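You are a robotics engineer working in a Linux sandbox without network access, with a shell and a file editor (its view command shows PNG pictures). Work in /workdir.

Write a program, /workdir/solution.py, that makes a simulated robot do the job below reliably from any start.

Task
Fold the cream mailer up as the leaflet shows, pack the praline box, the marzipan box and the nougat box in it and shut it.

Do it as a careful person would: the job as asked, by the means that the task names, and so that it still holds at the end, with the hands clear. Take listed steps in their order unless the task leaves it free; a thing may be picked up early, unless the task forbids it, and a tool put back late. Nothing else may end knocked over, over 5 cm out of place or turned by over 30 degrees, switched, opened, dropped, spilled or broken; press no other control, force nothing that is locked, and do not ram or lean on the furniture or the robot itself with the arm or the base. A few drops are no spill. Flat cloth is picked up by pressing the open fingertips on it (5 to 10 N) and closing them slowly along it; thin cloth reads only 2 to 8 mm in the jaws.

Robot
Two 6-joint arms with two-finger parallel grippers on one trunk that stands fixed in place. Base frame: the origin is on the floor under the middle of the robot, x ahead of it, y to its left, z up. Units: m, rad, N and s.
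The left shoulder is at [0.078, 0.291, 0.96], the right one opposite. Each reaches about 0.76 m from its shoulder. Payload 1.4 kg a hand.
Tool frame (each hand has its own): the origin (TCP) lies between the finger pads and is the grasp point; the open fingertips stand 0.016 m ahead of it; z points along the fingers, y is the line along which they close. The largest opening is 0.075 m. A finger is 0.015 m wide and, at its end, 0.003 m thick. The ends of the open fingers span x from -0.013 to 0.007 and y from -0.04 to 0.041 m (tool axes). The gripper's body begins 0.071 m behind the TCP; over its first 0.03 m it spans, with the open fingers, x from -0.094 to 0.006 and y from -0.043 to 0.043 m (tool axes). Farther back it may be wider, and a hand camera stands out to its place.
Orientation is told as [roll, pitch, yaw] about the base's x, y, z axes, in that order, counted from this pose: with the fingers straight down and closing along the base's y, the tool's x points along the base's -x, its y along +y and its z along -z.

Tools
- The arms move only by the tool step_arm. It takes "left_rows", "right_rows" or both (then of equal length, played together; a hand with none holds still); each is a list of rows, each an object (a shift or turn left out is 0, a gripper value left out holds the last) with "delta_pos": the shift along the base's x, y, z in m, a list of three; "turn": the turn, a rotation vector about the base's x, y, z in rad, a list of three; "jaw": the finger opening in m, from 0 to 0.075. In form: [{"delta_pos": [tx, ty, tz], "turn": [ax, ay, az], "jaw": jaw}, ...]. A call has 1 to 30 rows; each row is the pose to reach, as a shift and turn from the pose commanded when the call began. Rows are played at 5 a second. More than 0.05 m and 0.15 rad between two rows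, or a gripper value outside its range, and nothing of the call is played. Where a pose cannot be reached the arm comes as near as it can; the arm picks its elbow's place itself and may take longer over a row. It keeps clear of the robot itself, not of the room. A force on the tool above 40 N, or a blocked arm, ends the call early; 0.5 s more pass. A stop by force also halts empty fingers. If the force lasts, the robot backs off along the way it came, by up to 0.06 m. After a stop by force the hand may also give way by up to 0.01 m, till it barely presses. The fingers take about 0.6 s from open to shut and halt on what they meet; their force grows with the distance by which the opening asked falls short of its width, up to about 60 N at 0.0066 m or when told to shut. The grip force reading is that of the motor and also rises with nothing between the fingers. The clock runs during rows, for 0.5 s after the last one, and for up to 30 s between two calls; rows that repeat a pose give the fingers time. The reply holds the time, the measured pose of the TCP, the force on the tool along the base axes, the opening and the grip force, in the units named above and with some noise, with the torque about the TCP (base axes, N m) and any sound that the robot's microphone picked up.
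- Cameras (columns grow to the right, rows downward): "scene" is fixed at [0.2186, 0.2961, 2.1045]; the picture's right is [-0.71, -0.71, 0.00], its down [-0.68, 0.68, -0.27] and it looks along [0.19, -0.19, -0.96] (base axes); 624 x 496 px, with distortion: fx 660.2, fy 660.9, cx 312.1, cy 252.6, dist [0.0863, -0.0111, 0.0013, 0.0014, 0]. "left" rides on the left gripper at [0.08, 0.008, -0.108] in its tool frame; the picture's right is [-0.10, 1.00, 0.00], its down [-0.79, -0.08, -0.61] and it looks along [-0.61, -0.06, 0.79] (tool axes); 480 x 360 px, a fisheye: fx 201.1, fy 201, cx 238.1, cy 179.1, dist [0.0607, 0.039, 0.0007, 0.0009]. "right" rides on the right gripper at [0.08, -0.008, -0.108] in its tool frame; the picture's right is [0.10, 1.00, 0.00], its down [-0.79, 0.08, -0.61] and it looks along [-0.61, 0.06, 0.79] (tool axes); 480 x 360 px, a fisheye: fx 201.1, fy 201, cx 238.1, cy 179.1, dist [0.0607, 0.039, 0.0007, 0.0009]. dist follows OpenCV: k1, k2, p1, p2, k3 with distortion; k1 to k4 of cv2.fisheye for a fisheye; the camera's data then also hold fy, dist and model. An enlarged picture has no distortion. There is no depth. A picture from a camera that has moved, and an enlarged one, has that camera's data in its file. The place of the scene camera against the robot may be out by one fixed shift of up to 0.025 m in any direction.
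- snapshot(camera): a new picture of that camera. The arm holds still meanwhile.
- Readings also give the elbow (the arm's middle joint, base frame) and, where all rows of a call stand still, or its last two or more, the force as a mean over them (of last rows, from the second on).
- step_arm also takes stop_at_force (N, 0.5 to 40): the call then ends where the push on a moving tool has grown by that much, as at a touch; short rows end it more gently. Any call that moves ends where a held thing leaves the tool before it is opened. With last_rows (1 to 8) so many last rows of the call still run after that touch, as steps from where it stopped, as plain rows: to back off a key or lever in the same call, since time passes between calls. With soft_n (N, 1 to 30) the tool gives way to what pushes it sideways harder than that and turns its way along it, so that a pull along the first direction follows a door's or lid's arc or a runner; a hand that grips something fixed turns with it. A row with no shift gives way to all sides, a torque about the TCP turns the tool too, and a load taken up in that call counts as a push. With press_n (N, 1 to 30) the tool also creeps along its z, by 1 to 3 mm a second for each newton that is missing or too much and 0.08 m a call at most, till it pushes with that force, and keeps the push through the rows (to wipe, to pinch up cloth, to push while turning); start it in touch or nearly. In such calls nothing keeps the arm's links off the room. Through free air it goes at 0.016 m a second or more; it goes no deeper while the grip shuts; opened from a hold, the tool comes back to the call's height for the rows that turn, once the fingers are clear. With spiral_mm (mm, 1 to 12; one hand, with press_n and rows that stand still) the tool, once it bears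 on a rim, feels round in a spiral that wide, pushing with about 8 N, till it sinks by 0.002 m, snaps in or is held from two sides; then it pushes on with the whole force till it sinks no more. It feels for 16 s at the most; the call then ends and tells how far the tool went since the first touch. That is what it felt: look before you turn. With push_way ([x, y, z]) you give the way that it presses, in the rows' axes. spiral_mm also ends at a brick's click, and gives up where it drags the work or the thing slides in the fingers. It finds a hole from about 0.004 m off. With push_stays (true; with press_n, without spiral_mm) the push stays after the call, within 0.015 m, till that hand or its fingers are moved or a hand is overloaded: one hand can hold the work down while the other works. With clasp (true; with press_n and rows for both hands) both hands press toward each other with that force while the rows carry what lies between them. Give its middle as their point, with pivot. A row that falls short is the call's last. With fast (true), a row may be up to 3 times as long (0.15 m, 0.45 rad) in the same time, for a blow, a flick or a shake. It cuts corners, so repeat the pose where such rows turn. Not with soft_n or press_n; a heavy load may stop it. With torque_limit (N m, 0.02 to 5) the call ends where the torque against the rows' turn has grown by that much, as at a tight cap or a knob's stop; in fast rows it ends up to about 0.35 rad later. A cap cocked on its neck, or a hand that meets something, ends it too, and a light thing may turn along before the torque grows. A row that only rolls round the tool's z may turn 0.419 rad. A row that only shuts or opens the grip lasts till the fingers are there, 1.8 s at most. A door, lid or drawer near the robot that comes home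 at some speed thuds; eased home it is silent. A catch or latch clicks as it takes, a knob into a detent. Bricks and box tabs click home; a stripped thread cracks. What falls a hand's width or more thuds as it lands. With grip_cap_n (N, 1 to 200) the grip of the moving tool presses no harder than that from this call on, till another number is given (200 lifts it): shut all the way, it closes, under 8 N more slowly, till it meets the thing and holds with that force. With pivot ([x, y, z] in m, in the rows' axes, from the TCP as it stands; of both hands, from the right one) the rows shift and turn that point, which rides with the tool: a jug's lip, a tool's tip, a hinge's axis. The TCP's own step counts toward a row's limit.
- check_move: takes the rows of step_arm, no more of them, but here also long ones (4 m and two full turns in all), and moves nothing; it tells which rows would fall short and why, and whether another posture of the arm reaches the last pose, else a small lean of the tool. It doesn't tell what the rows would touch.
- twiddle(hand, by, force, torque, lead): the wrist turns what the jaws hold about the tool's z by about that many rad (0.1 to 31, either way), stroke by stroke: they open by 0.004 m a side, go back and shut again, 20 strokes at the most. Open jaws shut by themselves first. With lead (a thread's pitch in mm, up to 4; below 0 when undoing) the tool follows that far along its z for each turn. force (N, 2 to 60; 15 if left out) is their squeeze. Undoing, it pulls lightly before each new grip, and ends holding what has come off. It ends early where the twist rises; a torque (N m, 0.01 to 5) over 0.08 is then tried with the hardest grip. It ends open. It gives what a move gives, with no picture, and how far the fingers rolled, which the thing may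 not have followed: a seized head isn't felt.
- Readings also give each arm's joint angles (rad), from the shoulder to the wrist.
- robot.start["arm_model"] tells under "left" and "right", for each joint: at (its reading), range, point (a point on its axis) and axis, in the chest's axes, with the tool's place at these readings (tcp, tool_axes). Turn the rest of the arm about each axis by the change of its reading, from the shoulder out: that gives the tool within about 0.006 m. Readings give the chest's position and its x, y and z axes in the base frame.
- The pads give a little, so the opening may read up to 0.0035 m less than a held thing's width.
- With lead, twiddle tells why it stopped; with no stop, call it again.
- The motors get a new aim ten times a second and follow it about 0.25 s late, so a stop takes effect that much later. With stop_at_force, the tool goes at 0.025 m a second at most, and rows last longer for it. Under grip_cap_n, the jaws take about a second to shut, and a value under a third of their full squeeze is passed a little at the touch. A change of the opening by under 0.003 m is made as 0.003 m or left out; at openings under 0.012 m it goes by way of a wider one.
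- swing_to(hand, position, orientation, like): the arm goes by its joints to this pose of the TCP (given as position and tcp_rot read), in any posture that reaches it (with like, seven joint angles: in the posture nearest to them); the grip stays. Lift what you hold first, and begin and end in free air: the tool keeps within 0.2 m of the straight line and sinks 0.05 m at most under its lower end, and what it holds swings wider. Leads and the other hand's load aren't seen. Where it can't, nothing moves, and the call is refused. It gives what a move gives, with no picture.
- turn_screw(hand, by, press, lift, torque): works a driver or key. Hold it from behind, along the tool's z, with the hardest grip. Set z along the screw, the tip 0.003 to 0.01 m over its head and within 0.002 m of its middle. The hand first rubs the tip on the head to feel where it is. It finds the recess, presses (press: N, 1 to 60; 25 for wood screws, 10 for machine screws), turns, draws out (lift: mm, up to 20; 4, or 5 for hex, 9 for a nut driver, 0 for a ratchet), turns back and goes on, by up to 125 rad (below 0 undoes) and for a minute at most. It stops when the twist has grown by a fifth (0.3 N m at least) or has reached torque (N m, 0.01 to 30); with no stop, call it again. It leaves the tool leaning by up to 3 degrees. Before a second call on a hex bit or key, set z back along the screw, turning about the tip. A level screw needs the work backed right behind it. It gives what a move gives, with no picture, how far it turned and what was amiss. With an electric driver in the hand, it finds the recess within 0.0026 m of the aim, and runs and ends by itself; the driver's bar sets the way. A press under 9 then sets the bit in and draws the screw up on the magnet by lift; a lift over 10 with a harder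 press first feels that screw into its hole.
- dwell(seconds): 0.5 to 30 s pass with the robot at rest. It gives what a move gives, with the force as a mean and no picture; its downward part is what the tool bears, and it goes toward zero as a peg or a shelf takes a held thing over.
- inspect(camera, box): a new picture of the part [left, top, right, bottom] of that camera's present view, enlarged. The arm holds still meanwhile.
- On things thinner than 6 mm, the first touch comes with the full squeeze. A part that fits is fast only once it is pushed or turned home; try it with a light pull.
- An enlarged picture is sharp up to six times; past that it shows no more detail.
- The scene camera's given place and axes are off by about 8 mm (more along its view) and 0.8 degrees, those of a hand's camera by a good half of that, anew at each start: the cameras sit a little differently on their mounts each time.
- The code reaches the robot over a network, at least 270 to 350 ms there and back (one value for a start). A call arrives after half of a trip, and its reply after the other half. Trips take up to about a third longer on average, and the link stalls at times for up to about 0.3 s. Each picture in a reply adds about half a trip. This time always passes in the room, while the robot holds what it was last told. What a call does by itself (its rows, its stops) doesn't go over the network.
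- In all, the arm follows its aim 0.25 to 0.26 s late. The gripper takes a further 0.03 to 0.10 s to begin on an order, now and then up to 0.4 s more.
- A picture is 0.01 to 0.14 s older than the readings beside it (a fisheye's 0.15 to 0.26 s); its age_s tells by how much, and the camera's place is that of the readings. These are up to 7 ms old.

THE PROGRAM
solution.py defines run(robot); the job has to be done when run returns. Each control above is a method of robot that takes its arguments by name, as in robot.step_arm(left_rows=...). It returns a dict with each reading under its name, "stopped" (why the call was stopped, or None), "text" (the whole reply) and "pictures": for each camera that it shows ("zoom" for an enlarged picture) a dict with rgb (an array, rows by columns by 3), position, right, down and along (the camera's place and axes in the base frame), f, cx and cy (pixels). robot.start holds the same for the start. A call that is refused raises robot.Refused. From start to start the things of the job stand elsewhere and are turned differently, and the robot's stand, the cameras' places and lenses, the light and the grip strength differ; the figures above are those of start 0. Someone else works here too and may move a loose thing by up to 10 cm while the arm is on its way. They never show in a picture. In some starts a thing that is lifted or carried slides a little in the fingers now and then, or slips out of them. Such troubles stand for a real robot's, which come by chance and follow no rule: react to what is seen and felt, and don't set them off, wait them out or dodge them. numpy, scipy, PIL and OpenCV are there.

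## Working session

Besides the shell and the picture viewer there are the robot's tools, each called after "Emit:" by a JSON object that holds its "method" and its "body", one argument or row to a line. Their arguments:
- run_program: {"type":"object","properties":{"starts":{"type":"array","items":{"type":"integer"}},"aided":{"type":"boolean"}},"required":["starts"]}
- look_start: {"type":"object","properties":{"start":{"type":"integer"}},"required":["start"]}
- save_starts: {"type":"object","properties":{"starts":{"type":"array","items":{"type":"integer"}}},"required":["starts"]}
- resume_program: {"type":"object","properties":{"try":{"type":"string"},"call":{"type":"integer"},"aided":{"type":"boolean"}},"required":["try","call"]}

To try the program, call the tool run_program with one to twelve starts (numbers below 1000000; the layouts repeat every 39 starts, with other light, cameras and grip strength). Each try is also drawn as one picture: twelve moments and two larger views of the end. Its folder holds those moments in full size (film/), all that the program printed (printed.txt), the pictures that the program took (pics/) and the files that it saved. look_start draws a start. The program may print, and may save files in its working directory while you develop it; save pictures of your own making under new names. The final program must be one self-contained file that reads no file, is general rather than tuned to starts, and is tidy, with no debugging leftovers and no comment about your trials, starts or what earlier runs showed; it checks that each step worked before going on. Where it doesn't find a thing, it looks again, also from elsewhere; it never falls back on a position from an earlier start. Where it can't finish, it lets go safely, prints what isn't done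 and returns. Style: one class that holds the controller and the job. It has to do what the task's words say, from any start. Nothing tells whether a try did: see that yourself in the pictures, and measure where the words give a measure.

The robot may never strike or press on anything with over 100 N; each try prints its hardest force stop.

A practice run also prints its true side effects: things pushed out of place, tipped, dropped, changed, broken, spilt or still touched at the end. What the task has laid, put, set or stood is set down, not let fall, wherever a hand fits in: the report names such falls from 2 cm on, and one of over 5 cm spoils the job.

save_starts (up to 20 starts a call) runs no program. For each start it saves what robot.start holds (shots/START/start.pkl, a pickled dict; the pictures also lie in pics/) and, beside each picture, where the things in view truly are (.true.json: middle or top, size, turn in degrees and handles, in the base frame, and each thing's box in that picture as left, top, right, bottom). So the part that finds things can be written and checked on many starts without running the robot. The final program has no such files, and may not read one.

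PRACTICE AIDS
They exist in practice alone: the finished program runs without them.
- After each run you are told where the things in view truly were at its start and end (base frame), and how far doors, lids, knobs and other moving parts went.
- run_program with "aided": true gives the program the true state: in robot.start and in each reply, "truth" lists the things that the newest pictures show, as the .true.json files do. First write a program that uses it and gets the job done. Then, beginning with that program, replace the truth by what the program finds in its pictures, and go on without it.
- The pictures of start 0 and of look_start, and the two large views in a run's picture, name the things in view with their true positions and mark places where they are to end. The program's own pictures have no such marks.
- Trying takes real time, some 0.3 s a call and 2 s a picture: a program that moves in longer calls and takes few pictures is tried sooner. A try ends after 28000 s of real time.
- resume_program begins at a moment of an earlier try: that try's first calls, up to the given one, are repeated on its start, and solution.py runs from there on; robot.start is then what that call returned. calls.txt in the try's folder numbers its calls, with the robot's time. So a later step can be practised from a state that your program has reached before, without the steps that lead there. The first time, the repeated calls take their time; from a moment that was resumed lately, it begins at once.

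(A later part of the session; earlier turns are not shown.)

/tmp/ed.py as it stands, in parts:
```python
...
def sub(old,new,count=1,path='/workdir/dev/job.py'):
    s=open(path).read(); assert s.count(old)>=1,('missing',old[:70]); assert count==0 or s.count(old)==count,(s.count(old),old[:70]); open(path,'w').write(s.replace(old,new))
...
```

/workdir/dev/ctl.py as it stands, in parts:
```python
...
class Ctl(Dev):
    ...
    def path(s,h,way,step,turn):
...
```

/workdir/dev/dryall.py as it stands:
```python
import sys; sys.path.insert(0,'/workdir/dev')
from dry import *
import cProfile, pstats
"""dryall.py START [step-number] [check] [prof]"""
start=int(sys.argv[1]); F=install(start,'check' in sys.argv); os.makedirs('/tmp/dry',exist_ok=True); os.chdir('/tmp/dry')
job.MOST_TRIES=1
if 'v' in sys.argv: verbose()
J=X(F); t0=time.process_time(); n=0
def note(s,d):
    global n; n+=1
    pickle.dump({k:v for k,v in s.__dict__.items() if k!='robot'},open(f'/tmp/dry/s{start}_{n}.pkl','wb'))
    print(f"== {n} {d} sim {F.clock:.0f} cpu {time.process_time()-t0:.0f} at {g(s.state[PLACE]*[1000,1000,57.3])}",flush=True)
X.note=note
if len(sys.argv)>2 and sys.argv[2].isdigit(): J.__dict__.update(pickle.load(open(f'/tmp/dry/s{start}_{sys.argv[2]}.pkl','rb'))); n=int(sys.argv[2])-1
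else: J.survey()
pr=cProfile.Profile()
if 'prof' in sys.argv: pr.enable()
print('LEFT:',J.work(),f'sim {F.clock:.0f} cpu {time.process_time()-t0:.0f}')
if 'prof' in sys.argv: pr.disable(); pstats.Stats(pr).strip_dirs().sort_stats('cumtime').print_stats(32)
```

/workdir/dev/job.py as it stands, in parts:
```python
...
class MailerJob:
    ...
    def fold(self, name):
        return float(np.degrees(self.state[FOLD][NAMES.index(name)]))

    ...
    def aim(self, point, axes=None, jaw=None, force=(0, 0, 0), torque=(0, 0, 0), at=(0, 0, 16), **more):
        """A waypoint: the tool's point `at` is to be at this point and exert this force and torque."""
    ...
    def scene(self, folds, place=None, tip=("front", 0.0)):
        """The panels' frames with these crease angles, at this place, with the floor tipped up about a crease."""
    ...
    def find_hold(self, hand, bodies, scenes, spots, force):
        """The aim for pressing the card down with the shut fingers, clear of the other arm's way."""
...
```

```bash
cd /workdir; sed -n 1975,2520p dev/job.py
```

```text
    def roll_aims(self, side, along, lean_v, under):
        """Aims that get under a flat side's end, roll it up over the ears with one finger and clamp it with both.

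        A side that has sprung open is taken between the fingers from the first."""
        s, names = SIGN[side], [side + part for part in SIDE]
        ears = {side + " front ear": 90, side + " back ear": 90}
        touch = dict.fromkeys(names + list(ears), 70) | {"floor": 9, "table": 9}

        def axes(lean):
            return turn(np.radians([0, s * lean, 0])) @ self.attitude(0, 0, lean_v)

        tipped = self.scene(ears, tip=(OTHER[side] + " outer", TIPPED))
        come = [self.aim((s * u, along, under + up), axes(55), 0, scene=tipped, touch=touch, pace=10) for u, up in ((250, 22), (232, 2), (199, 0))]
        work, stations, first = [], np.array(SIDE_ROLL), np.array([self.fold(name) for name in names])
        curled, (outer, _, inner) = first[1:].sum() > 80, map(NAMES.index, names)
        for part in np.linspace(0, 8, 33):
            angles = np.maximum([np.interp(part, range(9), column) for column in stations.T[:3]], np.minimum(first, stations[-1, :3]))
            behind, folds = (90 - angles[0]) * curled, dict(zip(names, angles))
            far, lean = (np.interp(angles.sum() + behind, stations[:, :3].sum(1), column) for column in stations.T[3:])
            rots, shifts = scene = self.scene(folds | ears)
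            tip, lean = rots[inner] @ (s * (0.1581 + far / 1000), along / 1000, -0.003) + shifts[inner], lean * (1 + 0.7 * curled)
            jaw = (1000 * (tip - shifts[outer]) @ rots[outer][:, 2] + (3 if curled else 9.7)) / cosd(lean)
            jaw = jaw if part >= 4 or curled else np.interp(part, (1, 4), (0, 60))
            push = np.interp(part, (2, 3), (0.8, 1.8)) * rots[outer if behind else inner][:, 2] @ self.basis()
            work.append(self.aim(self.local(tip), axes(lean + behind), jaw, push, at=(0, -s * np.sign(axes(0)[0, 1]) * jaw / 2, 16),
                                 scene=scene, touch=touch, folds=folds, pace=7))
        if first.sum() > 45:
            start = dict(work[0], load=np.zeros(6))
            away = np.zeros(3) if curled else -unit(work[0]["load"][:3])
            come = [dict(start, point=start["point"] + gap * away - back * start["axes"][:, 2], jaw=min(0.075, start["jaw"] + 0.018 * curled))
                    for gap, back in ((0.018, 0.045), (0.018, 0), (0.004, 0))]
        shut = dict(zip(names, (90, 71, 109)))
        more = dict(scene=self.scene(shut | ears), touch=touch, folds=shut)
        clamp = [self.aim((s * 85, along, 13), axes(0), 0, rows=6, ease=True, **more),
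                 self.aim((s * 85, along, 11), axes(0), 0, (0, 0, -6), rows=8, **more),
                 self.aim((s * 85, along, 6), axes(0), 0, (0, 0, -20), rows=8, **more),
                 self.aim((s * 83, along - 25, 85), axes(0), 28, pace=14, **more)]
        return come, work, clamp

    def plan_roll(self, hand, other=None):
        best = (-np.inf, None, None)
        for along, lean_v, under in product((-5, -15, 5), (-15, -8, -22, -29), (20, 28, 36)):
            cost = abs(lean_v + 15) / 7 + abs(along + 10) / 8 + (under - 20) / 3
            if ROOMY - cost > best[0]:
                come, work, clamp = self.roll_aims(hand, along, lean_v, under)
                found = self.bodies(hand, come + work[::4] + [dict(clamp[1], jaw=0.028), clamp[3]], other)
                if found and found[0] - cost > best[0]:
                    best = (found[0] - cost, (along, lean_v, under), found[1])
        if best[1] is None:
            raise Setback(f"the {hand} hand cannot roll its side up")
        return best[1:]

    def roll_side(self, hand):
        """See that the back wall is upright, tip the mailer to get under the side, and roll that up over the ears."""
        other, self.clicks = OTHER[hand], 0
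        if "back" not in self.latched and self.fold("back") < 86:
            self.swing_flap(hand, "back", PAST_UPRIGHT)
            self.set_folds({"back": 86, hand + " wing": max(6, self.fold(hand + " wing"))})
            self.look()
        way = self.insist(self.plan_roll, hand, self.obstacle(other))[0]
        come, work, clamp = self.roll_aims(hand, *way)
        print('roll',way)
        self.steer(other, [self.holding(other, come[0]["scene"], 8 * (sum(self.fold(hand + part) for part in SIDE) > 45), rows=5)], tries=1)
        self.go_to(hand, come[0])
        self.steer(hand, come[:2])
        self.move({hand: come[2:]}, trimmed=True)
        self.peak(hand, "", {})
        self.move({other: [self.holding(other, self.scene({}), 8, rows=5)], hand: [dict(work[0], rows=5)]})
        self.check_pinch(other)
        self.move({hand: work[1:]})
        self.peak(hand, "", work[-1]["folds"])
        self.move({hand: clamp[:2]})
        self.peak(hand, "", {})
        self.move({hand: clamp[2:3] * 2}, cap=DRAG_GRIP)
        self.peak(hand, "", {})
        place, axes = self.pose(hand)
        eased = dict(clamp[2], point=np.r_[clamp[2]["point"][:2], max((place + axes @ TIP)[2], TABLE + 0.007)], load=np.zeros(6))
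        self.move({hand: [dict(eased, rows=7), dict(eased, rows=2), dict(eased, jaw=0.028, rows=5, ease=True), clamp[3]]}, cap=DRAG_GRIP)

    def find_top(self, hand, u, v, scenes, bodies, inset=0.0):
        """The aim for both fingertips on the top of this hand's side wall, clear of the other arm's way."""
        s, other, best = SIGN[hand], cKDTree(np.concatenate(bodies + [self.obstacle(OTHER[hand]).data])), (-np.inf, None)
        for heading, lean_u, lean_v in product((90, -90, 60, -60, 0), (0, 10, 20, 30), (0, -10, -20)):
            spot = (s * (u - inset * abs(sind(heading)) * min(lean_u / 15, 1)), v, 67)
            aim = self.aim(spot, self.attitude(heading, s * lean_u, lean_v), 24 * (abs(heading) == 90 and lean_v == 0),
                           scene=scenes[0], touch={hand + part: 16 for part in SIDE + EARS + (" wing",)} | {"lid": 8})
            found = self.bodies(hand, [dict(aim, scene=scene) for scene in scenes] + [dict(aim, point=aim["point"] + 0.04 * UP)], other)
            if found and found[0] + 4 * abs(sind(heading)) - np.hypot(lean_u, lean_v) / 4 > best[0]:
                best = (found[0] + 4 * abs(sind(heading)) - np.hypot(lean_u, lean_v) / 4, aim)
        if best[1] is None:
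            raise Setback(f"the {hand} hand cannot press on its side wall")
        return best[1]

    def press_top(self, hand, aim, force):
        self.go_to(hand, dict(aim, point=aim["point"] + 0.04 * UP))
        self.steer(hand, [dict(aim, point=aim["point"] + 0.009 * UP)])
        aim = dict(aim, load=np.r_[-force * UP, 0, 0, 0])
        self.move({hand: [dict(aim, rows=10), dict(aim, rows=3)]}, trimmed=True)
        self.peak(hand, "", {})

    def plan_side(self, hand, start):
        """The other hand's pinch on the front wall, as that stands at the start, with which this one can fold its side."""
        other = OTHER[hand]
        self.set_folds({"front": 88})
        scenes = [self.scene({}), self.scene({}, tip=(other + " outer", TIPPED))]
        grasp = self.plan_grip(other, "front", start, scenes, self.plan_roll(hand)[1])
        self.last[other] = dict(q=self.joints_at(other, self.on_panel("front", grasp, scenes[0])), jaw=0.003)
        for ear in self.loose_ears(hand):
            self.plan_swing(hand, ear, EAR_PEAK)
            self.set_folds({ear: 88})
        if "back" not in self.latched:
            self.set_folds({"back": min(self.fold("back"), 77)})
            self.plan_swing(hand, "back", PAST_UPRIGHT)
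        return grasp

    def loose_ears(self, side):
        return [side + ear for ear in EARS if self.fold(side + ear) < 72 and self.fold(side + " outer") < 25]

    def joints_at(self, hand, aim):
        return self.reach(hand, aim["point"] - aim["axes"] @ aim["at"], aim["axes"], self.chain[hand]["rest"])

    def take_front(self, side):
        """Hold the front wall upright with the other hand, at a place where this side can be folded."""
        def plan():
            start = self.scene({})
            return self.suppose([*self.places_near(0.395, 0.11, -90), self.state[PLACE].copy()], lambda: self.plan_side(side, start))

        hand, (place, grasp) = OTHER[side], self.arrange(plan, lambda: self.places_near(0.41, 0.14, -90))
        print('side', place * [1000, 1000, 57.3], grasp[0] * 1000, grasp[1][:, 2])
        self.pinch(hand, "front", grasp)
        if self.apart(place, self.state[PLACE]) > 0.008:
            self.lead(hand, self.course({"front": 88}), 1)
            self.tow(hand, place)
        self.lead(hand, self.course({"front": 88}), 8)

    def rolled(self, side):
        return self.fold(side + " outer") > 78 and sum(self.fold(side + part) for part in SIDE) > 250

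    def press_side(self, hand):
        """Press on the rolled side wall, here and there, till both its tabs have clicked home."""
        names, tries = [hand + part for part in SIDE], self.tries[f"pressing the {hand} side home"]
        if self.clicks < 2 and tries < MOST_TRIES:
            self.press_top(hand, self.insist(self.find_top, hand, *TOP_SPOTS[tries - 1], [self.scene({})], [], 4.5), 19)
            self.let_go(hand)
            self.set_folds(dict.fromkeys(names, 90))
            return
        self.latch(dict.fromkeys(names + [hand + ear for ear in EARS], 90) | {"front": 89.5, "back": 90.5})
        self.release(OTHER[hand])

    def latch(self, folds):
        """Note creases that cannot move any more."""
        self.set_folds(folds)
        self.rests.update(folds)
        self.latched.update(folds)
        for k in FOLD.start + np.array([NAMES.index(name) for name in folds]):
            self.cov[k] = self.cov[:, k] = 0
            self.cov[k, k] = 1e-5

    # ---- the lid ----

    def loose_flaps(self, hand):
        """Those of the lid's flaps that are this hand's to fold and that would not yet go into the box."""
        return [name for name in ["tuck"] * (hand == "left") + [hand + " wing"] if self.fold(name) < FLAPS[name][0]]

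    def plan_flaps(self, hand):
        """The panel by which the other hand keeps the lid, its pinch and the lid's angle, and how this hand swings its flaps."""
        other, start, flaps = OTHER[hand], self.scene({}), self.loose_flaps(hand)
        panels = ["lid"] * (self.fold(other + " wing") < 25) + [name for name in ("tuck", other + " wing") if self.fold(name) > 45 and name not in flaps]

        def plan(held, lid):
            self.set_folds({"lid": lid})
            scenes = [(name, self.scene({name: angle})) for name in flaps for angle in (0, 90, FLAPS[name][1])]
            away = [self.touching(*self.push_spot(hand, name), self.attitude(0, SIGN[hand] * 50, -20), scene) for name, scene in scenes]
            grasp = self.plan_grip(other, held, start, [scene for _, scene in scenes], [aim["point"] + (HAND - TIP) @ aim["axes"].T for aim in away])
            self.last[other] = dict(q=self.joints_at(other, self.on_panel(held, grasp, self.scene({}))), jaw=0.003)
            for name in flaps:
                self.plan_swing(hand, name, FLAPS[name][1])
                self.set_folds(self.at_rest([{name: FLAPS[name][1]}]))
            return held, grasp, lid

        for held, lid in product(panels, (-18, -8, 4) if "tuck" in flaps else (min(self.fold("lid"), 0), -20)):
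            try:
                return self.suppose([self.state[PLACE].copy()], lambda: plan(held, lid))[1]
            except Setback:
                continue
        raise Setback(f"the {hand} hand cannot fold the lid's flaps")

    def fold_flaps(self, hand):
        other, (held, grasp, lid) = OTHER[hand], self.arrange(lambda: self.plan_flaps(hand), self.box_places)
        print('flaps', held, lid, grasp[0] * 1000, grasp[1][:, 2])
        self.pinch(other, held, grasp)
        self.lead(other, self.course({"lid": lid}), 4)
        for name in self.loose_flaps(hand):
            self.swing_flap(hand, name, FLAPS[name][1] + 6 * (self.fold(name) > 45))
        self.park(hand)
        self.relax(other)
        self.release(other)

    def box_places(self):
        return self.places_near(0.38, 0.09, -90)

    def corner_aims(self, u, heading, lean_u):
        """Aims that draw the lid forward with one fingertip on its tuck, take its corner between both, lower it into the box and leave it.

        Only the tuck's spring keeps the lid shut, so the tuck is folded no farther than it takes to get it in."""
        first, rest, (k, j) = self.fold("lid"), self.fold("tuck"), map(NAMES.index, ("tuck", "lid"))

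        def at(lid, tuck, gap=0.0, back=0.0, share=0.0, **more):
            folds, lean = {"lid": lid, "tuck": tuck}, np.clip(lid + tuck / 2 - 90, 0, 31)
            (rots, shifts), axes, slope = self.scene(folds), self.attitude(heading, lean_u, -lean), 180 - lid - tuck + lean
            jaw = 3 + gap + HOOK * max(cosd(slope) < 0, sind(slope) + cosd(slope) * np.tan(np.radians(max(0, lid - lean))))
            tip = self.local(rots[k] @ (u / 1000, 0.2212 + HOOK / 1000, -HALF_CARD) + shifts[k]) - back * axes[:, 2]
            force = share * rots[j] @ (0, -np.interp(tuck, (90, 115), (3, 1.5)), min(1, (lid - first) / 12)) @ self.basis()
            return self.aim(tip, axes, jaw, force, at=(0, -np.sign(axes[1, 1]) * jaw / 2, 16), ease=True,
                            scene=(rots, shifts), touch={"lid": 50, "tuck": 50}, folds=folds, pace=7, **more)

        bent = max(rest + 6, 88)
        stops = np.array([(first, rest), (min(first + 12, max(first, 26)), bent), (max(first, 30), max(bent, 96)), (46, TUCKED), (CAUGHT, TUCKED)])
        parts = np.cumsum(np.r_[0, np.linalg.norm(np.diff(stops, axis=0) / (6, 9), axis=1)])
        path = [[np.interp(part, parts, column) for column in stops.T] for part in np.linspace(0, parts[-1], 2 + int(parts[-1]))]
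        gap = lambda lid, tuck: np.interp(lid + tuck, (105, 140), (10, 0))
        come = [at(first, rest, gap(first, rest) + 2, back) for back in (55, 8)]
        work = [at(lid, tuck, gap(lid, tuck), share=min(1, count / 2)) for count, (lid, tuck) in enumerate(path)]
        return come, work, [at(CAUGHT, 104, 8, back, rows=4) for back in (6, 60)]

    def lid_aims(self, spot, axes, first):
        """Aims that come down on the lid where it stands at this first angle, and press it shut."""
        def at(lid, gap=0.0, force=0.0, **more):
            aim = self.touching("lid", spot, axes, self.scene(folds := {"lid": lid, "tuck": 180 - lid}), gap, force, folds=folds, pace=6, **more)
            return dict(aim, touch=dict.fromkeys(["lid", "left wing", "right wing"], 24))

        land = [at(first, 14, back=0.04), at(first, 14), at(first + 4, 0, 1)]
        return land, [at(lid, 0, 3, rows=3) for lid in np.linspace(first, 90, 5)[1:]], [at(90, 0, 10, rows=8)]

    def plan_press(self, hand, first, other, least=-np.inf):
        """Where and how this hand presses on the lid, and what that way is worth; None if none is worth more than the least."""
< truncated lines 238-268 >
...glance(hand)
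        come, work, leave = self.corner_aims(*way)
        self.steer(hand, come)
        draw = [aim for aim in work if aim["folds"]["tuck"] < 108]
        for stretch in filter(None, (draw[:6], draw[6:], work[len(draw):])):
            self.steer(hand, stretch, 2, trimmed=True, within=4, tries=1, cap=GENTLE)
            self.peak(hand, "", stretch[-1]["folds"])
            self.glance(other)
        land, push, home = self.lid_aims(*press)
        self.go_to(other, land[0])
        self.steer(other, land[:2])
        self.steer(other, land[2:], trimmed=True, within=3, tries=1)
        self.peak(other, "", {})
        self.move({hand: leave, other: push}, trimmed=True)
        self.peak(hand, "", {})
        self.hold_shut(other, home)

    def hold_shut(self, hand, home):
        """Bear on the lid till its crease has settled, and note by the finger's height how far it has gone down."""
        self.move({hand: home}, trimmed=True)
        self.peak(hand, "", {})
        self.reading = self.robot.dwell(seconds=SETTLE)
        place, axes = self.pose(hand)
        self.set_folds({"lid": 90 - max(0, np.degrees((place + axes @ TIP - home[-1]["point"])[2] / 0.06))})
        self.let_go(hand)

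    def press_lid(self):
        """Press down a lid that stands ajar with its tuck in the box."""
        ways = [(*self.plan_press(hand, self.fold("lid"), self.obstacle(OTHER[hand])), hand) for hand in HANDS]
        _, press, hand = max(ways, key=lambda way: way[0])
        if not press:
            raise Setback("the hands cannot get at the lid")
        land, push, home = self.lid_aims(*press)
        self.go_to(hand, land[0])
        self.steer(hand, land[:2])
        self.move({hand: land[2:] + push}, trimmed=True)
        self.hold_shut(hand, [dict(aim, load=1.5 * aim["load"]) for aim in home])

    # ---- packing ----

    def pick_aims(self, name, way):
        """Aims that bring the open fingers down on both long sides of a treat box."""
        (centre, yaw, half), (twist, pitch, roll, shift) = self.blocks[name], way
        frame = turn(UP * (yaw + np.radians(twist)))
        axes = frame @ self.attitude(0, roll, -pitch)
        point = centre + frame @ (0, shift / 1000, GRIP_HEIGHT - half[2])
        jaw, scene = 2 * half[0] * abs(cosd(twist)) + 0.03 * abs(sind(twist)) + 0.019, self.scene({})
        return [dict(point=point + 0.7 * back * (UP - 0.5 * axes[:, 2]), axes=axes, at=TIP, jaw=min(jaw, 0.075), scene=scene,
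                     touch={name: 50, "board": 14}) for back in (0.085, 0.03, 0)]

    def place_aims(self, name, way, lean, pitch):
        """Aims that set a carried treat box down on the mailer's floor beside the last one, and that take the fingers out again."""
        width, axes, scene, (slot, aside) = 2000 * TREATS[name][0], self.attitude(0, lean, -pitch), self.scene({}), SLOT[name]
        spot = np.array([slot + aside, 4.0 + way[3], 2.5 + 1000 * GRIP_HEIGHT + width / 2 * abs(sind(lean)) + 25 * abs(sind(pitch - way[1]))])
        steps = [(height * sind(lean) / 2, -0.08 * height, height) for height in (95, 55, 22, 0)]
        way_in = [self.aim(spot + step, axes, width, scene=scene, touch={"floor": 14}) for step in steps + [(-aside, 0, 0)]]
        way_out = [self.aim(spot + step - (aside * 2 / 3, 0, 0), axes, width + 5, scene=scene, touch={"floor": 14}) for step in steps[::-1]]
        return way_in, way_out

    def plan_pick(self, name):
        """The right hand's grip for a treat box, as square to it as the arm's reach allows."""
        ways = sorted(product((0, 180), (0, 12, -12, 24, -24, 36, -36), (27, 20, 34, 41), (0, 8, -8, 16, -16, 24, -24), (0, 12)),
                      key=lambda way: abs(way[1]) / 8 + abs(way[2] - 27) / 7 + abs(way[3]) / 5 + way[4] / 6)
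        for flip, twist, pitch, roll, shift in ways:
            way = (flip + twist, pitch, roll, shift)
            if (pitch < 40 or shift) and self.bodies("right", self.pick_aims(name, way)[::-1]):
                return way
        raise Setback(f"the hand cannot take the {name}")

    def plan_place(self, name, way):
        """How the hand leans sideways and forward to set a box down that it has taken in this way."""
        best = (-np.inf, None)
        for lean, pitch in product(range(-18, 19, 3), (20, 24, 27, 31, 34)):
            cost = abs(lean) / 4 + abs(pitch - way[1]) / 2
            if 5 - cost > best[0] and abs(pitch - way[1]) < 15:
                way_in, way_out = self.place_aims(name, way, lean, pitch)
                if clear := self.bodies("right", way_in[2:4] + way_out):
                    best = max(best, (min(clear[0], 5) - cost, (lean, pitch)), key=lambda way: way[0])
        if best[1] is None:
            raise Setback(f"the hand cannot set the {name} down in the mailer")
        return best[1]

    def pack(self, name):
        """Take a treat box by its long sides, set it down in the mailer and see that it lies there."""
        self.park("left")
        if self.tries[f"packing the {name}"] > 1 and self.look_inside(name):
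            return
        if not self.find_treat(name):
            if name not in self.laid:
                raise Setback(f"the {name} is nowhere to be seen")
            return self.note_packed(name)
        way, before = self.insist(self.plan_pick, name), self.blocks[name]
        leans = self.arrange(lambda: self.plan_place(name, way), self.box_places)
        print(name, way, leans)
        self.go_to("right", self.pick_aims(name, way)[0])
        view = self.snap("right")
        if name not in self.spot_treats(view) or self.apart(*(np.r_[box[0][:2], box[1]] for box in (before, self.blocks[name]))) > 0.035:
            raise Setback(f"the {name} is not where it was")
        self.feel_under(name, way, view["place"])
        self.carry(name, way, leans)
        self.look_inside(name)

    def note_packed(self, name):
        self.packed.add(name)
        self.blocks.pop(name, None)

    def feel_under(self, name, way, eye):
        """Lower the open fingers beside a box to what it lies on, and correct its place along the line of sight by that height."""
        (_, near, on), (centre, yaw, half) = self.pick_aims(name, way), self.blocks[name]
        lowest = ((HAND + on["jaw"] * HAND_SIDE) @ on["axes"][2]).min()
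        self.steer("right", [near], within=1.5)
        for depth in (0, GRIP_HEIGHT + BOARD + 0.006):
            down = dict(on, point=on["point"] - depth * UP)
            self.move({"right": [down, dict(down, rows=2)]}, 6, True)
            lower = self.pose("right")[0][2] + lowest + 0.001 - (centre[2] - half[2])
            if lower > GRIP_HEIGHT + 0.005:
                raise Setback(f"the fingers have come down on the {name}")
        self.peak("right", "", {"lower": 1000 * lower})
        self.blocks[name] = (centre + (centre - eye) * lower / (centre - eye)[2], yaw, half)

    def look_inside(self, name):
        """Look into the mailer, and note this treat as packed if its place there shows its colour."""
        spots = np.array(list(product(range(SLOT[name][0] - 16, SLOT[name][0] + 17, 2), range(-16, 35, 2), [20])))
        for ahead in (0, 12):
            if not self.get_to("right", self.vantage("right", self.world(np.array([0, 45, 0])), 0.19, ahead, 0)):
                continue
            self.locate([view := self.snap("right")])
            (rots, shifts), k = self.frames(), NAMES.index("lid")
            card = self.tints_at(view, np.array(list(product(np.linspace(-0.06, 0.06, 9), np.linspace(0.13, 0.2, 8), [0]))) @ rots[k].T + shifts[k])
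            tints = self.tints_at(view, np.array([self.world(spot) for spot in spots]))
            if len(card) < 10 or len(tints) < 100:
                continue
            print('   inside', len(card), len(tints), g(100 * np.percentile(tints - np.median(card), (25, 50, 75))))
            if np.mean((tints - np.median(card)) / TINTS[name] > 1) > 0.35:
                self.note_packed(name)
                return True
        return False

    def tints_at(self, view, points):
        """Green against red, on a log scale, at those of the points that the picture shows."""
        pixels = project(view, points)
        shown = (self.pixel_values(view["free"], pixels) > 0) & (self.crossings(*self.frames(), view["place"], points).min(0) > 0.99)
        shade = np.log(sample(view["smooth"], pixels[None])[0] + 12)[shown]
        return shade[:, 1] - shade[:, 0]

    def carry(self, name, way, leans):
        """Grip the box between the fingers and bring it into the mailer; if that fails, put it back."""
        over, near, on = self.pick_aims(name, way)
        self.steer("right", [on], trimmed=True, within=1.5, tries=2)
        self.carried, (centre, yaw, half) = name, self.blocks.pop(name)
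        self.cargo = TIP + (centre - on["point"] + CUBOID[0, ::2] * (half + 0.008) @ turn(UP * (yaw + np.radians(way[0]))).T) @ on["axes"]
        try:
            self.move({"right": [dict(on, jaw=0.0, rows=9)]}, trimmed=True)
            self.peak("right", "", {})
            self.check_grip(name)
            self.move({"right": [dict(near, jaw=0.0), dict(over, jaw=0.0)]}, 10)
            self.check_grip(name)
            self.go_to("right", dict(self.place_aims(name, way, *leans)[0][0], jaw=0.0))
            self.check_grip(name)
            self.glance("right")
            way_in, way_out = self.place_aims(name, way, *leans)
            self.steer("right", [dict(aim, jaw=0.0) for aim in way_in[:3]], 1, within=1.5)
            self.move({"right": [dict(aim, jaw=0.0, rows=3) for aim in way_in[3:]]}, 8, True)
            self.peak("right", "", {})
            self.check_grip(name)
            self.carried, centre, yaw = None, np.r_[way_in[4]["point"][:2], TABLE + 2 * HALF_CARD + half[2]], self.state[PLACE][2]
            self.laid.add(name)
            self.move({"right": [dict(way_out[0], rows=4)] + way_out[1:]}, 10, True)
        except Setback:
            if self.carried:
                self.move({"right": [dict(jaw=0.0, rows=7)]})
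            if self.carried and self.gripping("right"):
                self.go_to("right", dict(over, jaw=0.0))
                self.steer("right", [dict(near, jaw=0.0), dict(on, jaw=0.0)], 1, tries=0)
                self.move({"right": [dict(on, rows=5), near, over]}, 10, True)
            raise
        finally:
            self.carried, self.blocks[name] = None, (centre, yaw, half)

    def check_grip(self, name):
        if abs(self.reading["right_width"] - 2 * TREATS[name][0]) > 0.012:
            raise Setback(f"the {name} is not in the hand")

    # ---- the job ----

    def height_of(self, name):
        """How high a flap's outer edge is above the table, in mm."""
        (rots, shifts), k, (out, reach, middle) = self.frames(), NAMES.index(name), outer_edge(name)
        return self.local(rots[k] @ (middle + reach * out) / 1000 + shifts[k])[2]

    def next_step(self):
        """What is to be done next, by how the mailer was seen to be: its name, its method and what that is given."""
        sides = [side for side in HANDS[::-1] if side + " outer" not in self.latched]
        self.stood = max(self.stood, self.fold("back"))
        if len(sides) == 2 and self.stood < 76:
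            if self.height_of("right wing") < 34:
                return "raising the wing", self.raise_wing
            return "raising the back wall", self.raise_back
        if len(sides) == 2 and self.fold("front") < 44:
            return ("creasing the front wall", self.crease_front) if self.fold("front") < 18 else ("raising the front wall", self.push_front)
        for side in sides:
            if OTHER[side] not in self.held:
                return f"holding the front wall for the {side} side", self.take_front, side
            for ear in self.loose_ears(side):
                return f"turning the {ear} in", self.swing_flap, side, ear, EAR_PEAK
            if self.rolled(side):
                return f"pressing the {side} side home", self.press_side, side
            return f"rolling the {side} side up", self.roll_side, side
        for name in TREATS:
            if name not in self.packed:
                return f"packing the {name}", self.pack, name
        if self.fold("lid") > CAUGHT - 2 and self.tries["shutting the lid"]:
            return ("pressing the lid shut", self.press_lid) if self.fold("lid") < 86 else None
        for hand in HANDS:
            if self.loose_flaps(hand):
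                return f"folding the {self.loose_flaps(hand)[0]}", self.fold_flaps, hand
        return "shutting the lid", self.shut

    def let_go_of_all(self):
        """Draw both hands back along their fingers and up; one that pinches the card opens and goes first."""
        for hand in sorted(HANDS, key=lambda hand: hand not in self.held):
            place, axes = self.true_pose(hand, self.last[hand]["q"])
            tip, jaw = place + axes @ TIP, OPEN if hand in self.held else max(self.last[hand]["jaw"], self.reading[hand + "_width"] + 0.01 * self.gripping(hand))
            self.set_folds(self.sprung())
            self.held.pop(hand, None)
            back, aside = -0.045 * axes[:, 2], np.array([0, -0.05 * SIGN[hand], 0])
            for step in [0 * back, back, back + 0.06 * UP, back + 0.09 * UP + aside] * bool(tip[2] < TABLE + 0.17):
                try:
                    self.move({hand: [dict(point=tip + step, axes=axes, jaw=min(jaw, 0.075), rows=4)]}, 12)
                except Setback:
                    continue

    def work(self):
        """Take step after step, each checked by a look at what has come of it. Gives what is left undone, if anything."""
        blind = 0
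        while True:
            doing, blind = "looking at the mailer", blind + 1
            try:
                self.look()
                blind = 0
                if not (step := self.next_step()):
                    return None
                doing, method, *given = step
                self.tries[doing] += 1
                if self.tries[doing] > MOST_TRIES:
                    return doing
                self.note(doing)
                method(*given)
            except Setback as setback:
                print(f"Setback in {doing}: {setback}.")
                self.let_go_of_all()
                self.tries["setbacks"] += 1
                if self.tries["setbacks"] > 4 * MOST_TRIES or blind > 2:
                    return doing

    def do(self):
        """Do the job. Where it cannot be finished, let go and tell what is left."""
        undone = "finding the mailer and the treats"
        for _ in range(3):
            try:
                self.survey()
            except Setback as setback:
                print(f"Setback in {undone}: {setback}.")
                self.let_go_of_all()
            else:
                undone = self.work()
                break
        self.let_go_of_all()
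        print(f"Not done: {undone}, and all that follows it." if undone else "The mailer is folded, packed and shut.")
```

```bash
cd /workdir; sed -n 1736,1745p dev/job.py; sed -n 2210,2245p dev/job.py; cat dev/build.py
```

```text
    def plan_back(self):
        """The pinch on the right wing that leads the back wall farthest over, its course, and the left hand's hold."""
        name, ears = "right wing", [side + " back ear" for side in HANDS]
        stops = [{"back": back, "lid": lid, name: wing} | dict.fromkeys(ears, min(ear, self.fold(ears[0]), 0))
                 for back, lid, wing, ear in BACK_COURSE if back > self.fold("back") + 15]
        path = self.course(*stops, step=7)
        scenes, found = [self.scene(folds) for folds in path], []
        for grasp in self.pinches(name):
            aims = [self.on_panel(name, grasp, scenes[0], OPEN, back) for back in (0, 0.022, 0.045)]
            spares, bodies = self.rehearse("right", aims + [self.on_panel(name, grasp, scene, 0.003) for scene in scenes])
    def plan_press(self, hand, first, other, least=-np.inf):
        """Where and how this hand presses on the lid, and what that way is worth; None if none is worth more than the least."""
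        s, best = SIGN[hand], (least, None)
        for lean_u, lean_v, u, heading in product((10, 20, 30, 40), (0, -12, 12), (50, 62), range(-120, 121, 30)):
            cost, press = (u - 50) / 8 + np.hypot(lean_u, lean_v) / 5, ((s * u, 178), self.attitude(heading, s * lean_u, lean_v), first)
            if ROOMY - cost > best[0] and (clear := self.bodies(hand, sum(self.lid_aims(*press), [])[::2], other)):
                best = max(best, (clear[0] - cost, press), key=lambda way: way[0])
        return best

    def plan_shut(self):
        """The hand that takes the lid's corner and how, and where and how the other one presses on the lid."""
        found, best = [], (-np.inf, None)
        for hand, u, heading, lean_u in product(HANDS, (12, 27, 42), (90, -90), (0, 10, 20)):
            way = (SIGN[hand] * u, heading, SIGN[hand] * lean_u)
            come, work, leave = self.corner_aims(*way)
            if clear := self.bodies(hand, come + work[:-1:3] + work[-1:] + leave):
                cramp = max(0, self.joints_at(hand, work[-1])[2] - 2.1)
                found.append((clear[0] / 2 - u / 10 - lean_u / 4 - 15 * cramp, hand, way, cKDTree(np.concatenate(clear[1][-3:]))))
        for worth, hand, way, other in sorted(found, key=lambda way: -way[0])[:6]:
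            more, press = self.plan_press(OTHER[hand], CAUGHT, other, best[0] - worth)
            if press:
                best = (worth + more, (hand, way, press))
        if best[1] is None:
            raise Setback("the hands find no way to shut the lid")
        return best[1]

    def shut(self):
        """Lower the lid by its corner with the tuck folded in, and press it down with the other hand."""
        hand, way, press = self.arrange(self.plan_shut, self.box_places)
        print('shut', hand, way, press[0], g(-100 * press[1][:, 2]), g(100 * press[1][:, 0]))
        other = OTHER[hand]
        self.go_to(hand, self.corner_aims(*way)[0][0])
        self.glance(hand)
        come, work, leave = self.corner_aims(*way)
        self.steer(hand, come)
        draw = [aim for aim in work if aim["folds"]["tuck"] < 108]
"""self-contained dev solution: job.py + logging subclass"""
job=open('/workdir/dev/job.py').read(); exp=open('/workdir/dev/exp.py').read()
exp=exp.replace("sys.path.insert(0,'/workdir/dev')\n",'').replace('from job import *\n','').replace('import job\n','')
tail='''
def run(robot):
    global MOST_TRIES
    cv2.setNumThreads(1); out=sys.stdout; sys.stdout=open('out.txt','w',buffering=1); MOST_TRIES=4; X.limit=%d
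    try:
        if 'arm_model' not in robot.start or robot.start.get('clock',1)>0.5:
            spec=open('/workdir/dev/resume.txt').read().split('\\n')
            name,call=spec[0].split(); J=X(robot,(name,int(call))); J.tries=Counter(); X.limit=1e9; exec('\\n'.join(spec[1:]))
            print('LEFT',J.work())
        else:
            J=X(robot); J.do()
        print('END',J.reading['clock'])
    except SystemExit: print('CUT')
    except Exception:
        import traceback; traceback.print_exc(file=sys.stdout)
    sys.stdout=out
'''
import sys
open('/workdir/solution.py','w').write('import os\nos.environ["OMP_NUM_THREADS"]="1"\n'+job+'\n\n'+exp+tail%(int(sys.argv[1]) if len(sys.argv)>1 else 1900))
```

```bash
cd /workdir; export OMP_NUM_THREADS=1; diff <(sed -n '/def plan_crease/,/def crease_front/p' dev/job_ctx18.py) <(sed -n '/def plan_crease/,/def crease_front/p' dev/job.py); cat dev/ed.py; cat dev/batch.sh; cat dev/exp.py
```

```text
9,10c9,12
<         spots = [(u, v) for u in (-40, -65, -15) for v in (-72, -82)]
<         return aims, angles[len(aims) - 1], self.find_hold("left", bodies, [aim["scene"] for aim in aims[::3] + aims[4:]], spots, 16)
---
>         spots, peak = [(u, v) for u in (-40, -65, -15) for v in (-72, -82)], angles[len(aims) - 1]
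>         scenes = [aim["scene"] for aim in aims[::3] + aims[4:]]
>         scenes += [self.scene({"front": angle, "lid": self.fold("lid") + 10}, tip=("front", angle)) for angle in (peak - 12, peak)]
>         return aims, peak, self.find_hold("left", bodies, scenes, spots, 16)
import re
def sub(old,new,count=1,path='/workdir/dev/job.py'):
    s=open(path).read(); assert s.count(old)>=1,('missing',old[:70]); assert count==0 or s.count(old)==count,(s.count(old),old[:70]); open(path,'w').write(s.replace(old,new))
def func(name,new,path='/workdir/dev/job.py'):
    s=open(path).read(); m=re.search(r'(    @staticmethod\n)?    def '+name+r'\(.*?\n(?=\n    (def |@|# ----)|\n\n|\Z)',s,re.S); assert m,name
    open(path,'w').write(s[:m.start()]+(new.strip('\n')+'\n' if new else '')+s[m.end()+(0 if new else 1):])
#!/bin/bash
export OMP_NUM_THREADS=1 OPENBLAS_NUM_THREADS=1; mkdir -p /tmp/out
for s in "$@"; do nice python3 /workdir/dev/dryall.py $s > /tmp/out/$s.txt 2>&1; done
import sys, pickle, time, glob
sys.path.insert(0,'/workdir/dev')
from job import *
import job
np.set_printoptions(precision=1,suppress=True,linewidth=170)
def short(n): return ''.join(w[0] for w in n.replace('cream mailer','').split()).upper() if n!='cream mailer' else 'M'
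def jobname(n): return n.replace('cream mailer ','').replace('wall top','top').replace(' wall','').replace('lid wing','wing').replace(' flap','')
g=lambda v:','.join(f'{x:.0f}' for x in v)
BEGAN=time.time(); WALL=3600
class Proxy:
    def __init__(s,robot,J): s._r=robot; s._J=J; s.start=robot.start; s.Refused=robot.Refused
    def __getattr__(s,name):
        def call(**kw):
            if time.time()-BEGAN>WALL: print('WALL'); raise SystemExit
            J=s._J; J.calls+=1; r=getattr(s._r,name)(**kw); J.take(r)
            with open('log.pkl','ab') as f: pickle.dump(dict(call=J.calls,name=name,reply={k:v for k,v in r.items() if k!='pictures'},state=J.state.copy(),cov=J.cov.astype(np.float32) if name=='snapshot' else None,lens=J.lens,sent=dict(J.sent),last=dict(J.last),T=dict(J.T),reading={k:v for k,v in J.reading.items() if k not in('pictures','text','truth','arm_model')},tag=J.tag,all={k:v for k,v in J.__dict__.items() if k not in('robot','reading')}|dict(reading={k:v for k,v in J.reading.items() if k!='pictures'})),f)
            return r
        return call
class X(MailerJob):
    dry=False
    def draw(s,*a): pass
    def __init__(s,robot,resume=None):
        s.calls=0; s.T={}; s.tag=''
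        if isinstance(resume,tuple):
            d=glob.glob(f'/workdir/runs/{resume[0]}*')[0]; e=[e for e in readlog(d+'/log.pkl') if e['call']==resume[1]][0]
            s.fill(robot); s.__dict__.update(e['all']); s.robot=Proxy(robot,s)
            if e['name'] not in('snapshot','inspect'): s.reading=e['reply']
            if isinstance(s.blocks,list): s.blocks={'platform':PLATFORM,'leaflet':s.blocks[-1]}; true_blocks(s,s.T)
        elif resume:
            s.fill(robot); s.__dict__.update(pickle.load(open(resume,'rb'))); s.robot=Proxy(robot,s)
        else:
            super().__init__(Proxy(robot,s)); s.take(robot.start)
    def fill(s,robot):
        MailerJob.__init__(s,type('R',(),dict(start=pickle.load(open('/workdir/shots/12/start.pkl','rb')))))
    def true_place(s):
        m=s.T['cream mailer']; return np.r_[m['centre'][:2],np.radians(m['yaw'])]
    quiet=False
    def note(s,doing):
        s.tag=doing; print(f"== #{s.calls} {s.reading['clock']:.0f}s {doing}")
        if doing.startswith(s.until) or s.reading["clock"]>s.limit and not doing.startswith(("shutting","folding")): raise SystemExit
    until=(); limit=1e9
    def locate(s,views,*more):
        t=time.process_time(); fit=super().locate(views,*more); s.cpu=time.process_time()-t
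        if s.T and not s.dry:
            m=s.T['cream mailer']; d=s.state[PLACE]-s.true_place(); d[2]=wrapped(d[2])
            o=[f"{short(n)}{t_['now']:.0f}{s.fold(jobname(n))-t_['now']:+.0f}"+('' if n in s.fresh else '?') for n,t_ in s.T.items() if 'now' in t_ and jobname(n) not in s.latched and max(abs(t_['now']),abs(s.fold(jobname(n))))>4]
            print(f"#{s.calls} {''.join(v['hand'][0] for v in views)} fit{fit*100:.0f} {g(s.true_place()*[1000,1000,57.3])} e{g(d*[1000,1000,57.3])}"+(f" tilt{m['tilt']}" if m['tilt'] else ''),*o)
        elif not s.dry: print(f"#{s.calls} fit{fit*100:.0f} {g(s.state[PLACE]*[1000,1000,57.3])}",*[f'{short(n)}{s.fold(n):.0f}' for n in NAMES if n not in s.latched and abs(s.fold(n))>4])
        return fit
    def why(s,h,aim,other=None): return why(s,h,aim,other)
    def peak(s,h,name,folds): s.show([h],f'peak {g(folds.values())}')
    def take(s,r):
        s.fresh={t['name'] for t in r.get('truth',[])}
        s.T.update({t['name']:t for t in r.get('truth',[])})
    def mark(s,name):
        s.tag=name; d={k:v for k,v in s.__dict__.items() if k!='robot'}; d['reading']={k:v for k,v in s.reading.items() if k!='pictures'}
        pickle.dump(d,open(f'{name}.pkl','wb')); print(f'[{name} call {s.calls}]')
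    def truth(s):
        m=s.T.get('cream mailer')
        return ((f"{m['centre'][0]*1000:.0f},{m['centre'][1]*1000:.0f},{m['yaw']:.0f}"+(f" tilt{m['tilt']}" if m['tilt'] else '')) if m else '')+' '+' '.join(f"{short(n)}={t['now']:.0f}{'' if n in s.fresh else '?'}" for n,t in s.T.items() if 'now' in t and abs(t['now'])>1.4)
    def show(s,hands=HANDS,tag=''):
        L=s.reading; o=f"{tag} {L['clock']:.0f}s"
        for h in hands:
            p,R=s.pose(h); at=s.last[h]['at']; pd,Rd=s.true_pose(h,s.last[h]['q'])
            o+=f" {h[0]}={g(s.local(p+R@at))} e={g((p+R@at-pd-Rd@at)@s.basis()*1000)} r={np.degrees(np.linalg.norm(turn_of(R@Rd.T))):.0f} F={','.join(f'{x:.1f}' for x in s.force(h)@s.basis())} w={L[h+'_width']*1000:.0f}"
        ex=[l for l in L['text'].split('\n') if l and not l.startswith(('left_','right_','left joints','right joints','clock','chest'))]
        print(f'#{s.calls}',o,L['stopped'] or '',ex or '','|',s.truth())
    def go(s,left=None,right=None,tag='',quiet=False,free=False,**kw):
        ways={h:(w if isinstance(w,list) else [w]) for h,w in(('left',left),('right',right)) if w is not None}
        ok=s.travel(ways,**kw) if free else s.move(ways,**kw)
        if not quiet or not ok: s.show(ways,tag)
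        return ok
    def st(s,h,aims,tag='',**kw):
        ok=s.steer(h,aims,**kw); s.show([h],tag+f' trim{g(s.trim[h]*1000)}'); return ok
    def use_truth(s):
        for n,t in s.T.items():
            if 'now' in t and n in s.fresh and jobname(n) in NAMES: s.state[FOLD.start+NAMES.index(jobname(n))]=np.radians(t['now']); s.rests[jobname(n)]=s.rests[jobname(n)] if any(CARRIES[NAMES.index(jobname(n)),NAMES.index(v[0])] for v in s.held.values()) else t['now']
    def zoom(s,p,half):
        if not hasattr(s,'cam'): s.cam={k:v for k,v in s.snap('scene').items() if k not in('rgb','smooth')}
        c=s.cam; P=s.world(np.array(p,float)); u=project(c,P); r=half/1000/np.linalg.norm(P-c['place'])*c['f']
        s.robot.inspect(camera='scene',box=[int(max(0,u[0]-r)),int(max(0,u[1]-r*.8)),int(min(623,u[0]+r)),int(min(495,u[1]+r*.8))])
def base(p,yaw=0,pitch=0,roll=0,**kw):
    return dict(point=np.array(p,float),axes=Rotation.from_euler('zyx',[yaw,pitch,roll],degrees=True).as_matrix()@DOWNWARD,**kw)
def readlog(f):
    out=[]
    with open(f,'rb') as h:
        while True:
            try: out.append(pickle.load(h))
            except EOFError: return out

def desc(J,name,p):
    if not p: return 'NONE'
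    h,gr,hold,path=p; o=h[0]
    for f in (path[0],path[-1]):
        a=J.on_panel(name,gr,J.scene(f)); z=-a['axes'][:,2]@J.basis(); o+=f" [{g(f.values())}] up={g(z*100)}"
    return o+f" hold {g(J.local(hold['point'])[:2])} lean {np.degrees(np.arccos(-hold['axes'][2,2])):.0f}"

def why(J,h,aim,other=None):
    """which limit binds for this aim"""
    place=aim['point']-aim['axes']@aim['at']; q,ok=J.joints_for(h,place,aim['axes'],J.chain[h]['rest']); P=J.body(h,q,aim['jaw']); rots,shifts=aim['scene']; touch=aim.get('touch',{})
    reach=np.r_[(TIP[2]-HAND[:,2])*1000,np.full(len(P)-len(HAND),1e3)]; loc=(P-shifts[:,None])@rots
    gaps=np.hypot(look_up(GAPS,loc,np.arange(len(NAMES))[:,None])/2,loc[...,2]*1000)-5; D={}
    part=lambda i:'arm' if i>=len(HAND) else g(HAND[i]*1000)
    for k,n in enumerate(NAMES):
        x=np.where(reach<touch.get(n,0),99,gaps[k]); D[n+'@'+part(x.argmin())]=x.min()
    x=np.where(reach>=touch.get('table',0),(P[:,2]-TABLE)*1000-4,99); D['table@'+part(x.argmin())]=x.min()
    for i,(c,yaw,half) in J.blocks.items():
        x=np.where(reach<touch.get(i,0),99,(np.abs((P-c)@turn(UP*yaw))-half).max(1)*1000-8); D[f'{i}@'+part(x.argmin())]=x.min()
    lim=J.chain[h]['limits']; x=70*(np.minimum(q-lim[:,0],lim[:,1]-q)-(0.1,0.1,0.2,0.08,0.15,0.08)); D[f'joint{x.argmin()}']=x.min() if ok else -99
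    if other is not None: D['other']=other.query(P)[0].min()*1000-22
    return ' '.join(f'{k}={v:.0f}' for k,v in sorted(D.items(),key=lambda x:x[1])[:3])

def true_blocks(J,T):
    for n in TREATS:
        t=T[n]; J.blocks[n]=(np.array(t['centre']),np.radians(t['yaw']),np.array(TREATS[n]))
    t=T['marzipan box']; J.blocks['board']=(np.r_[t['centre'][:2],.725],np.radians(t['yaw']),np.array([.12,.07,.005]))
```

```bash
cd /workdir; export OMP_NUM_THREADS=1; python3 - <<'EOF'
import sys; sys.path.insert(0,'dev')
from ed import *
sub('''        spots, peak = [(u, v) for u in (-40, -65, -15) for v in (-72, -82)], angles[len(aims) - 1]
        scenes = [aim["scene"] for aim in aims[::3] + aims[4:]]
        scenes += [self.scene({"front": angle, "lid": self.fold("lid") + 10}, tip=("front", angle)) for angle in (peak - 12, peak)]
        return aims, peak, self.find_hold("left", bodies, scenes, spots, 16)
''','''        spots = [(u, v) for u in (-40, -65, -15) for v in (-72, -82)]
        return aims, angles[len(aims) - 1], self.find_hold("left", bodies, [aim["scene"] for aim in aims[::3] + aims[4:]], spots, 16)
''')
EOF
(timeout 250 python3 dev/dryall.py 19 > /tmp/out/19.txt 2>&1 &) ; timeout 250 python3 dev/dryall.py 3 > /tmp/out/3.txt 2>&1; sleep 5; tail -30 /tmp/out/3.txt; echo; tail -30 /tmp/out/19.txt
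```

```text
swing right back ear 64,19,75 64,19,75 64,19,75 64,19,75 64,0,77 64,-19,75 64,-19,75 47,-20,86 46,-39,80 46,-39,80
== 7 rolling the right side up sim 369 cpu 23 at 395,150,-90
swing back 91,16,39 91,16,39
roll (-15, -15, 36)
== 8 pressing the right side home sim 437 cpu 25 at 395,150,-90
== 9 holding the front wall for the left side sim 447 cpu 25 at 395,150,-90
side [395. 110. -90.] [  43.3 -101.8    0. ] [-0.6  0.8  0. ]
== 10 turning the left front ear in sim 466 cpu 29 at 395,110,-90
swing left front ear -64,-19,75 -64,-19,75 -64,-19,75 -64,-19,75 -64,0,77 -64,19,75 -64,19,75 -64,19,75
== 11 turning the left back ear in sim 493 cpu 32 at 395,110,-90
swing left back ear -47,-0,88 -47,20,86 -47,20,86 -64,19,75 -64,-0,77 -64,-0,77 -64,-0,77 -64,-0,77 -47,-20,86 -46,-39,80
== 12 rolling the left side up sim 525 cpu 34 at 395,110,-90
roll (-15, -15, 20)
== 13 pressing the left side home sim 569 cpu 34 at 395,110,-90
== 14 packing the praline box sim 578 cpu 34 at 395,110,-90
praline box (180, 27, 0, 0) (9, 27)
== 15 packing the marzipan box sim 630 cpu 35 at 395,110,-90
marzipan box (180, 27, 0, 0) (0, 27)
== 16 packing the nougat box sim 680 cpu 35 at 395,110,-90
nougat box (204, 27, 0, 0) (-12, 27)
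== 17 folding the tuck sim 733 cpu 35 at 395,110,-90
flaps lid -18 [ 68. 169.   0.] [-0.9 -0.4  0. ]
swing tuck -26,-21,94 0,-21,98 -0,-21,98 -0,-21,98 -0,-21,98 -0,-21,98 -26,-21,94
swing left wing -91,-16,39 -91,-16,39 -91,-16,39 -76,-35,54 -76,-35,54 -76,-35,54 -73,-53,43 -67,-70,26
== 18 folding the right wing sim 821 cpu 47 at 395,110,-90
flaps tuck -29.000000000000004 [-43.8 260.2   0. ] [ 0.1 -1.   0. ]
swing right wing 91,16,39 91,16,39 91,16,39 79,-0,62 64,-19,75 64,-19,75 62,-37,69 60,-57,57
== 19 shutting the lid sim 876 cpu 54 at 395,110,-90
shut left (-12, 90, -20) (50, 178) 34,-0,94 47,-87,-17
LEFT: None sim 963 cpu 54

== 4 holding the front wall for the right side sim 315 cpu 16 at 420,200,-92
side [395. 110. -90.] [ -43.3 -101.8    0. ] [0.6 0.8 0. ]
== 5 turning the right front ear in sim 338 cpu 22 at 395,110,-90
swing right front ear 78,-18,60 78,-18,60 78,-18,60 79,-0,62 78,18,60 78,18,60 78,18,60 78,18,60
== 6 turning the right back ear in sim 366 cpu 25 at 395,110,-90
swing right back ear 47,20,86 47,20,86 47,20,86 64,19,75 64,0,77 64,-19,75 64,-19,75 47,-20,86 46,-39,80 46,-39,80
== 7 rolling the right side up sim 397 cpu 27 at 395,110,-90
swing back 91,16,39 91,16,39
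roll (-15, -15, 20)
== 8 pressing the right side home sim 466 cpu 28 at 395,110,-90
== 9 holding the front wall for the left side sim 476 cpu 28 at 395,110,-90
side [395. 110. -90.] [  26.2 -106.     0. ] [-0.8  0.6  0. ]
== 10 turning the left front ear in sim 490 cpu 33 at 395,110,-90
swing left front ear -64,-19,75 -64,-19,75 -64,-19,75 -64,-19,75 -64,0,77 -64,19,75 -64,19,75 -64,19,75
== 11 turning the left back ear in sim 517 cpu 35 at 395,110,-90
swing left back ear -47,-0,88 -47,20,86 -47,20,86 -64,19,75 -64,-0,77 -64,-0,77 -64,-0,77 -64,-0,77 -47,-20,86 -46,-39,80
== 12 rolling the left side up sim 549 cpu 38 at 395,110,-90
roll (-15, -15, 20)
== 13 pressing the left side home sim 593 cpu 38 at 395,110,-90
== 14 packing the praline box sim 603 cpu 38 at 395,110,-90
praline box (180, 27, 0, 0) (9, 27)
== 15 packing the marzipan box sim 658 cpu 39 at 395,110,-90
marzipan box (180, 27, 0, 0) (0, 27)
== 16 packing the nougat box sim 711 cpu 41 at 395,110,-90
nougat box (180, 27, 0, 0) (-12, 27)
== 17 folding the tuck sim 761 cpu 41 at 395,110,-90
flaps lid -18 [ 68. 169.   0.] [-0.9 -0.4  0. ]
swing tuck -26,-21,94 0,-21,98 -0,-21,98 -0,-21,98 -0,-21,98 -0,-21,98 -26,-21,94
swing left wing -91,-16,39 -91,-16,39 -91,-16,39 -76,-35,54 -76,-35,54 -76,-35,54 -73,-53,43 -67,-70,26
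== 18 folding the right wing sim 848 cpu 53 at 395,110,-90
```

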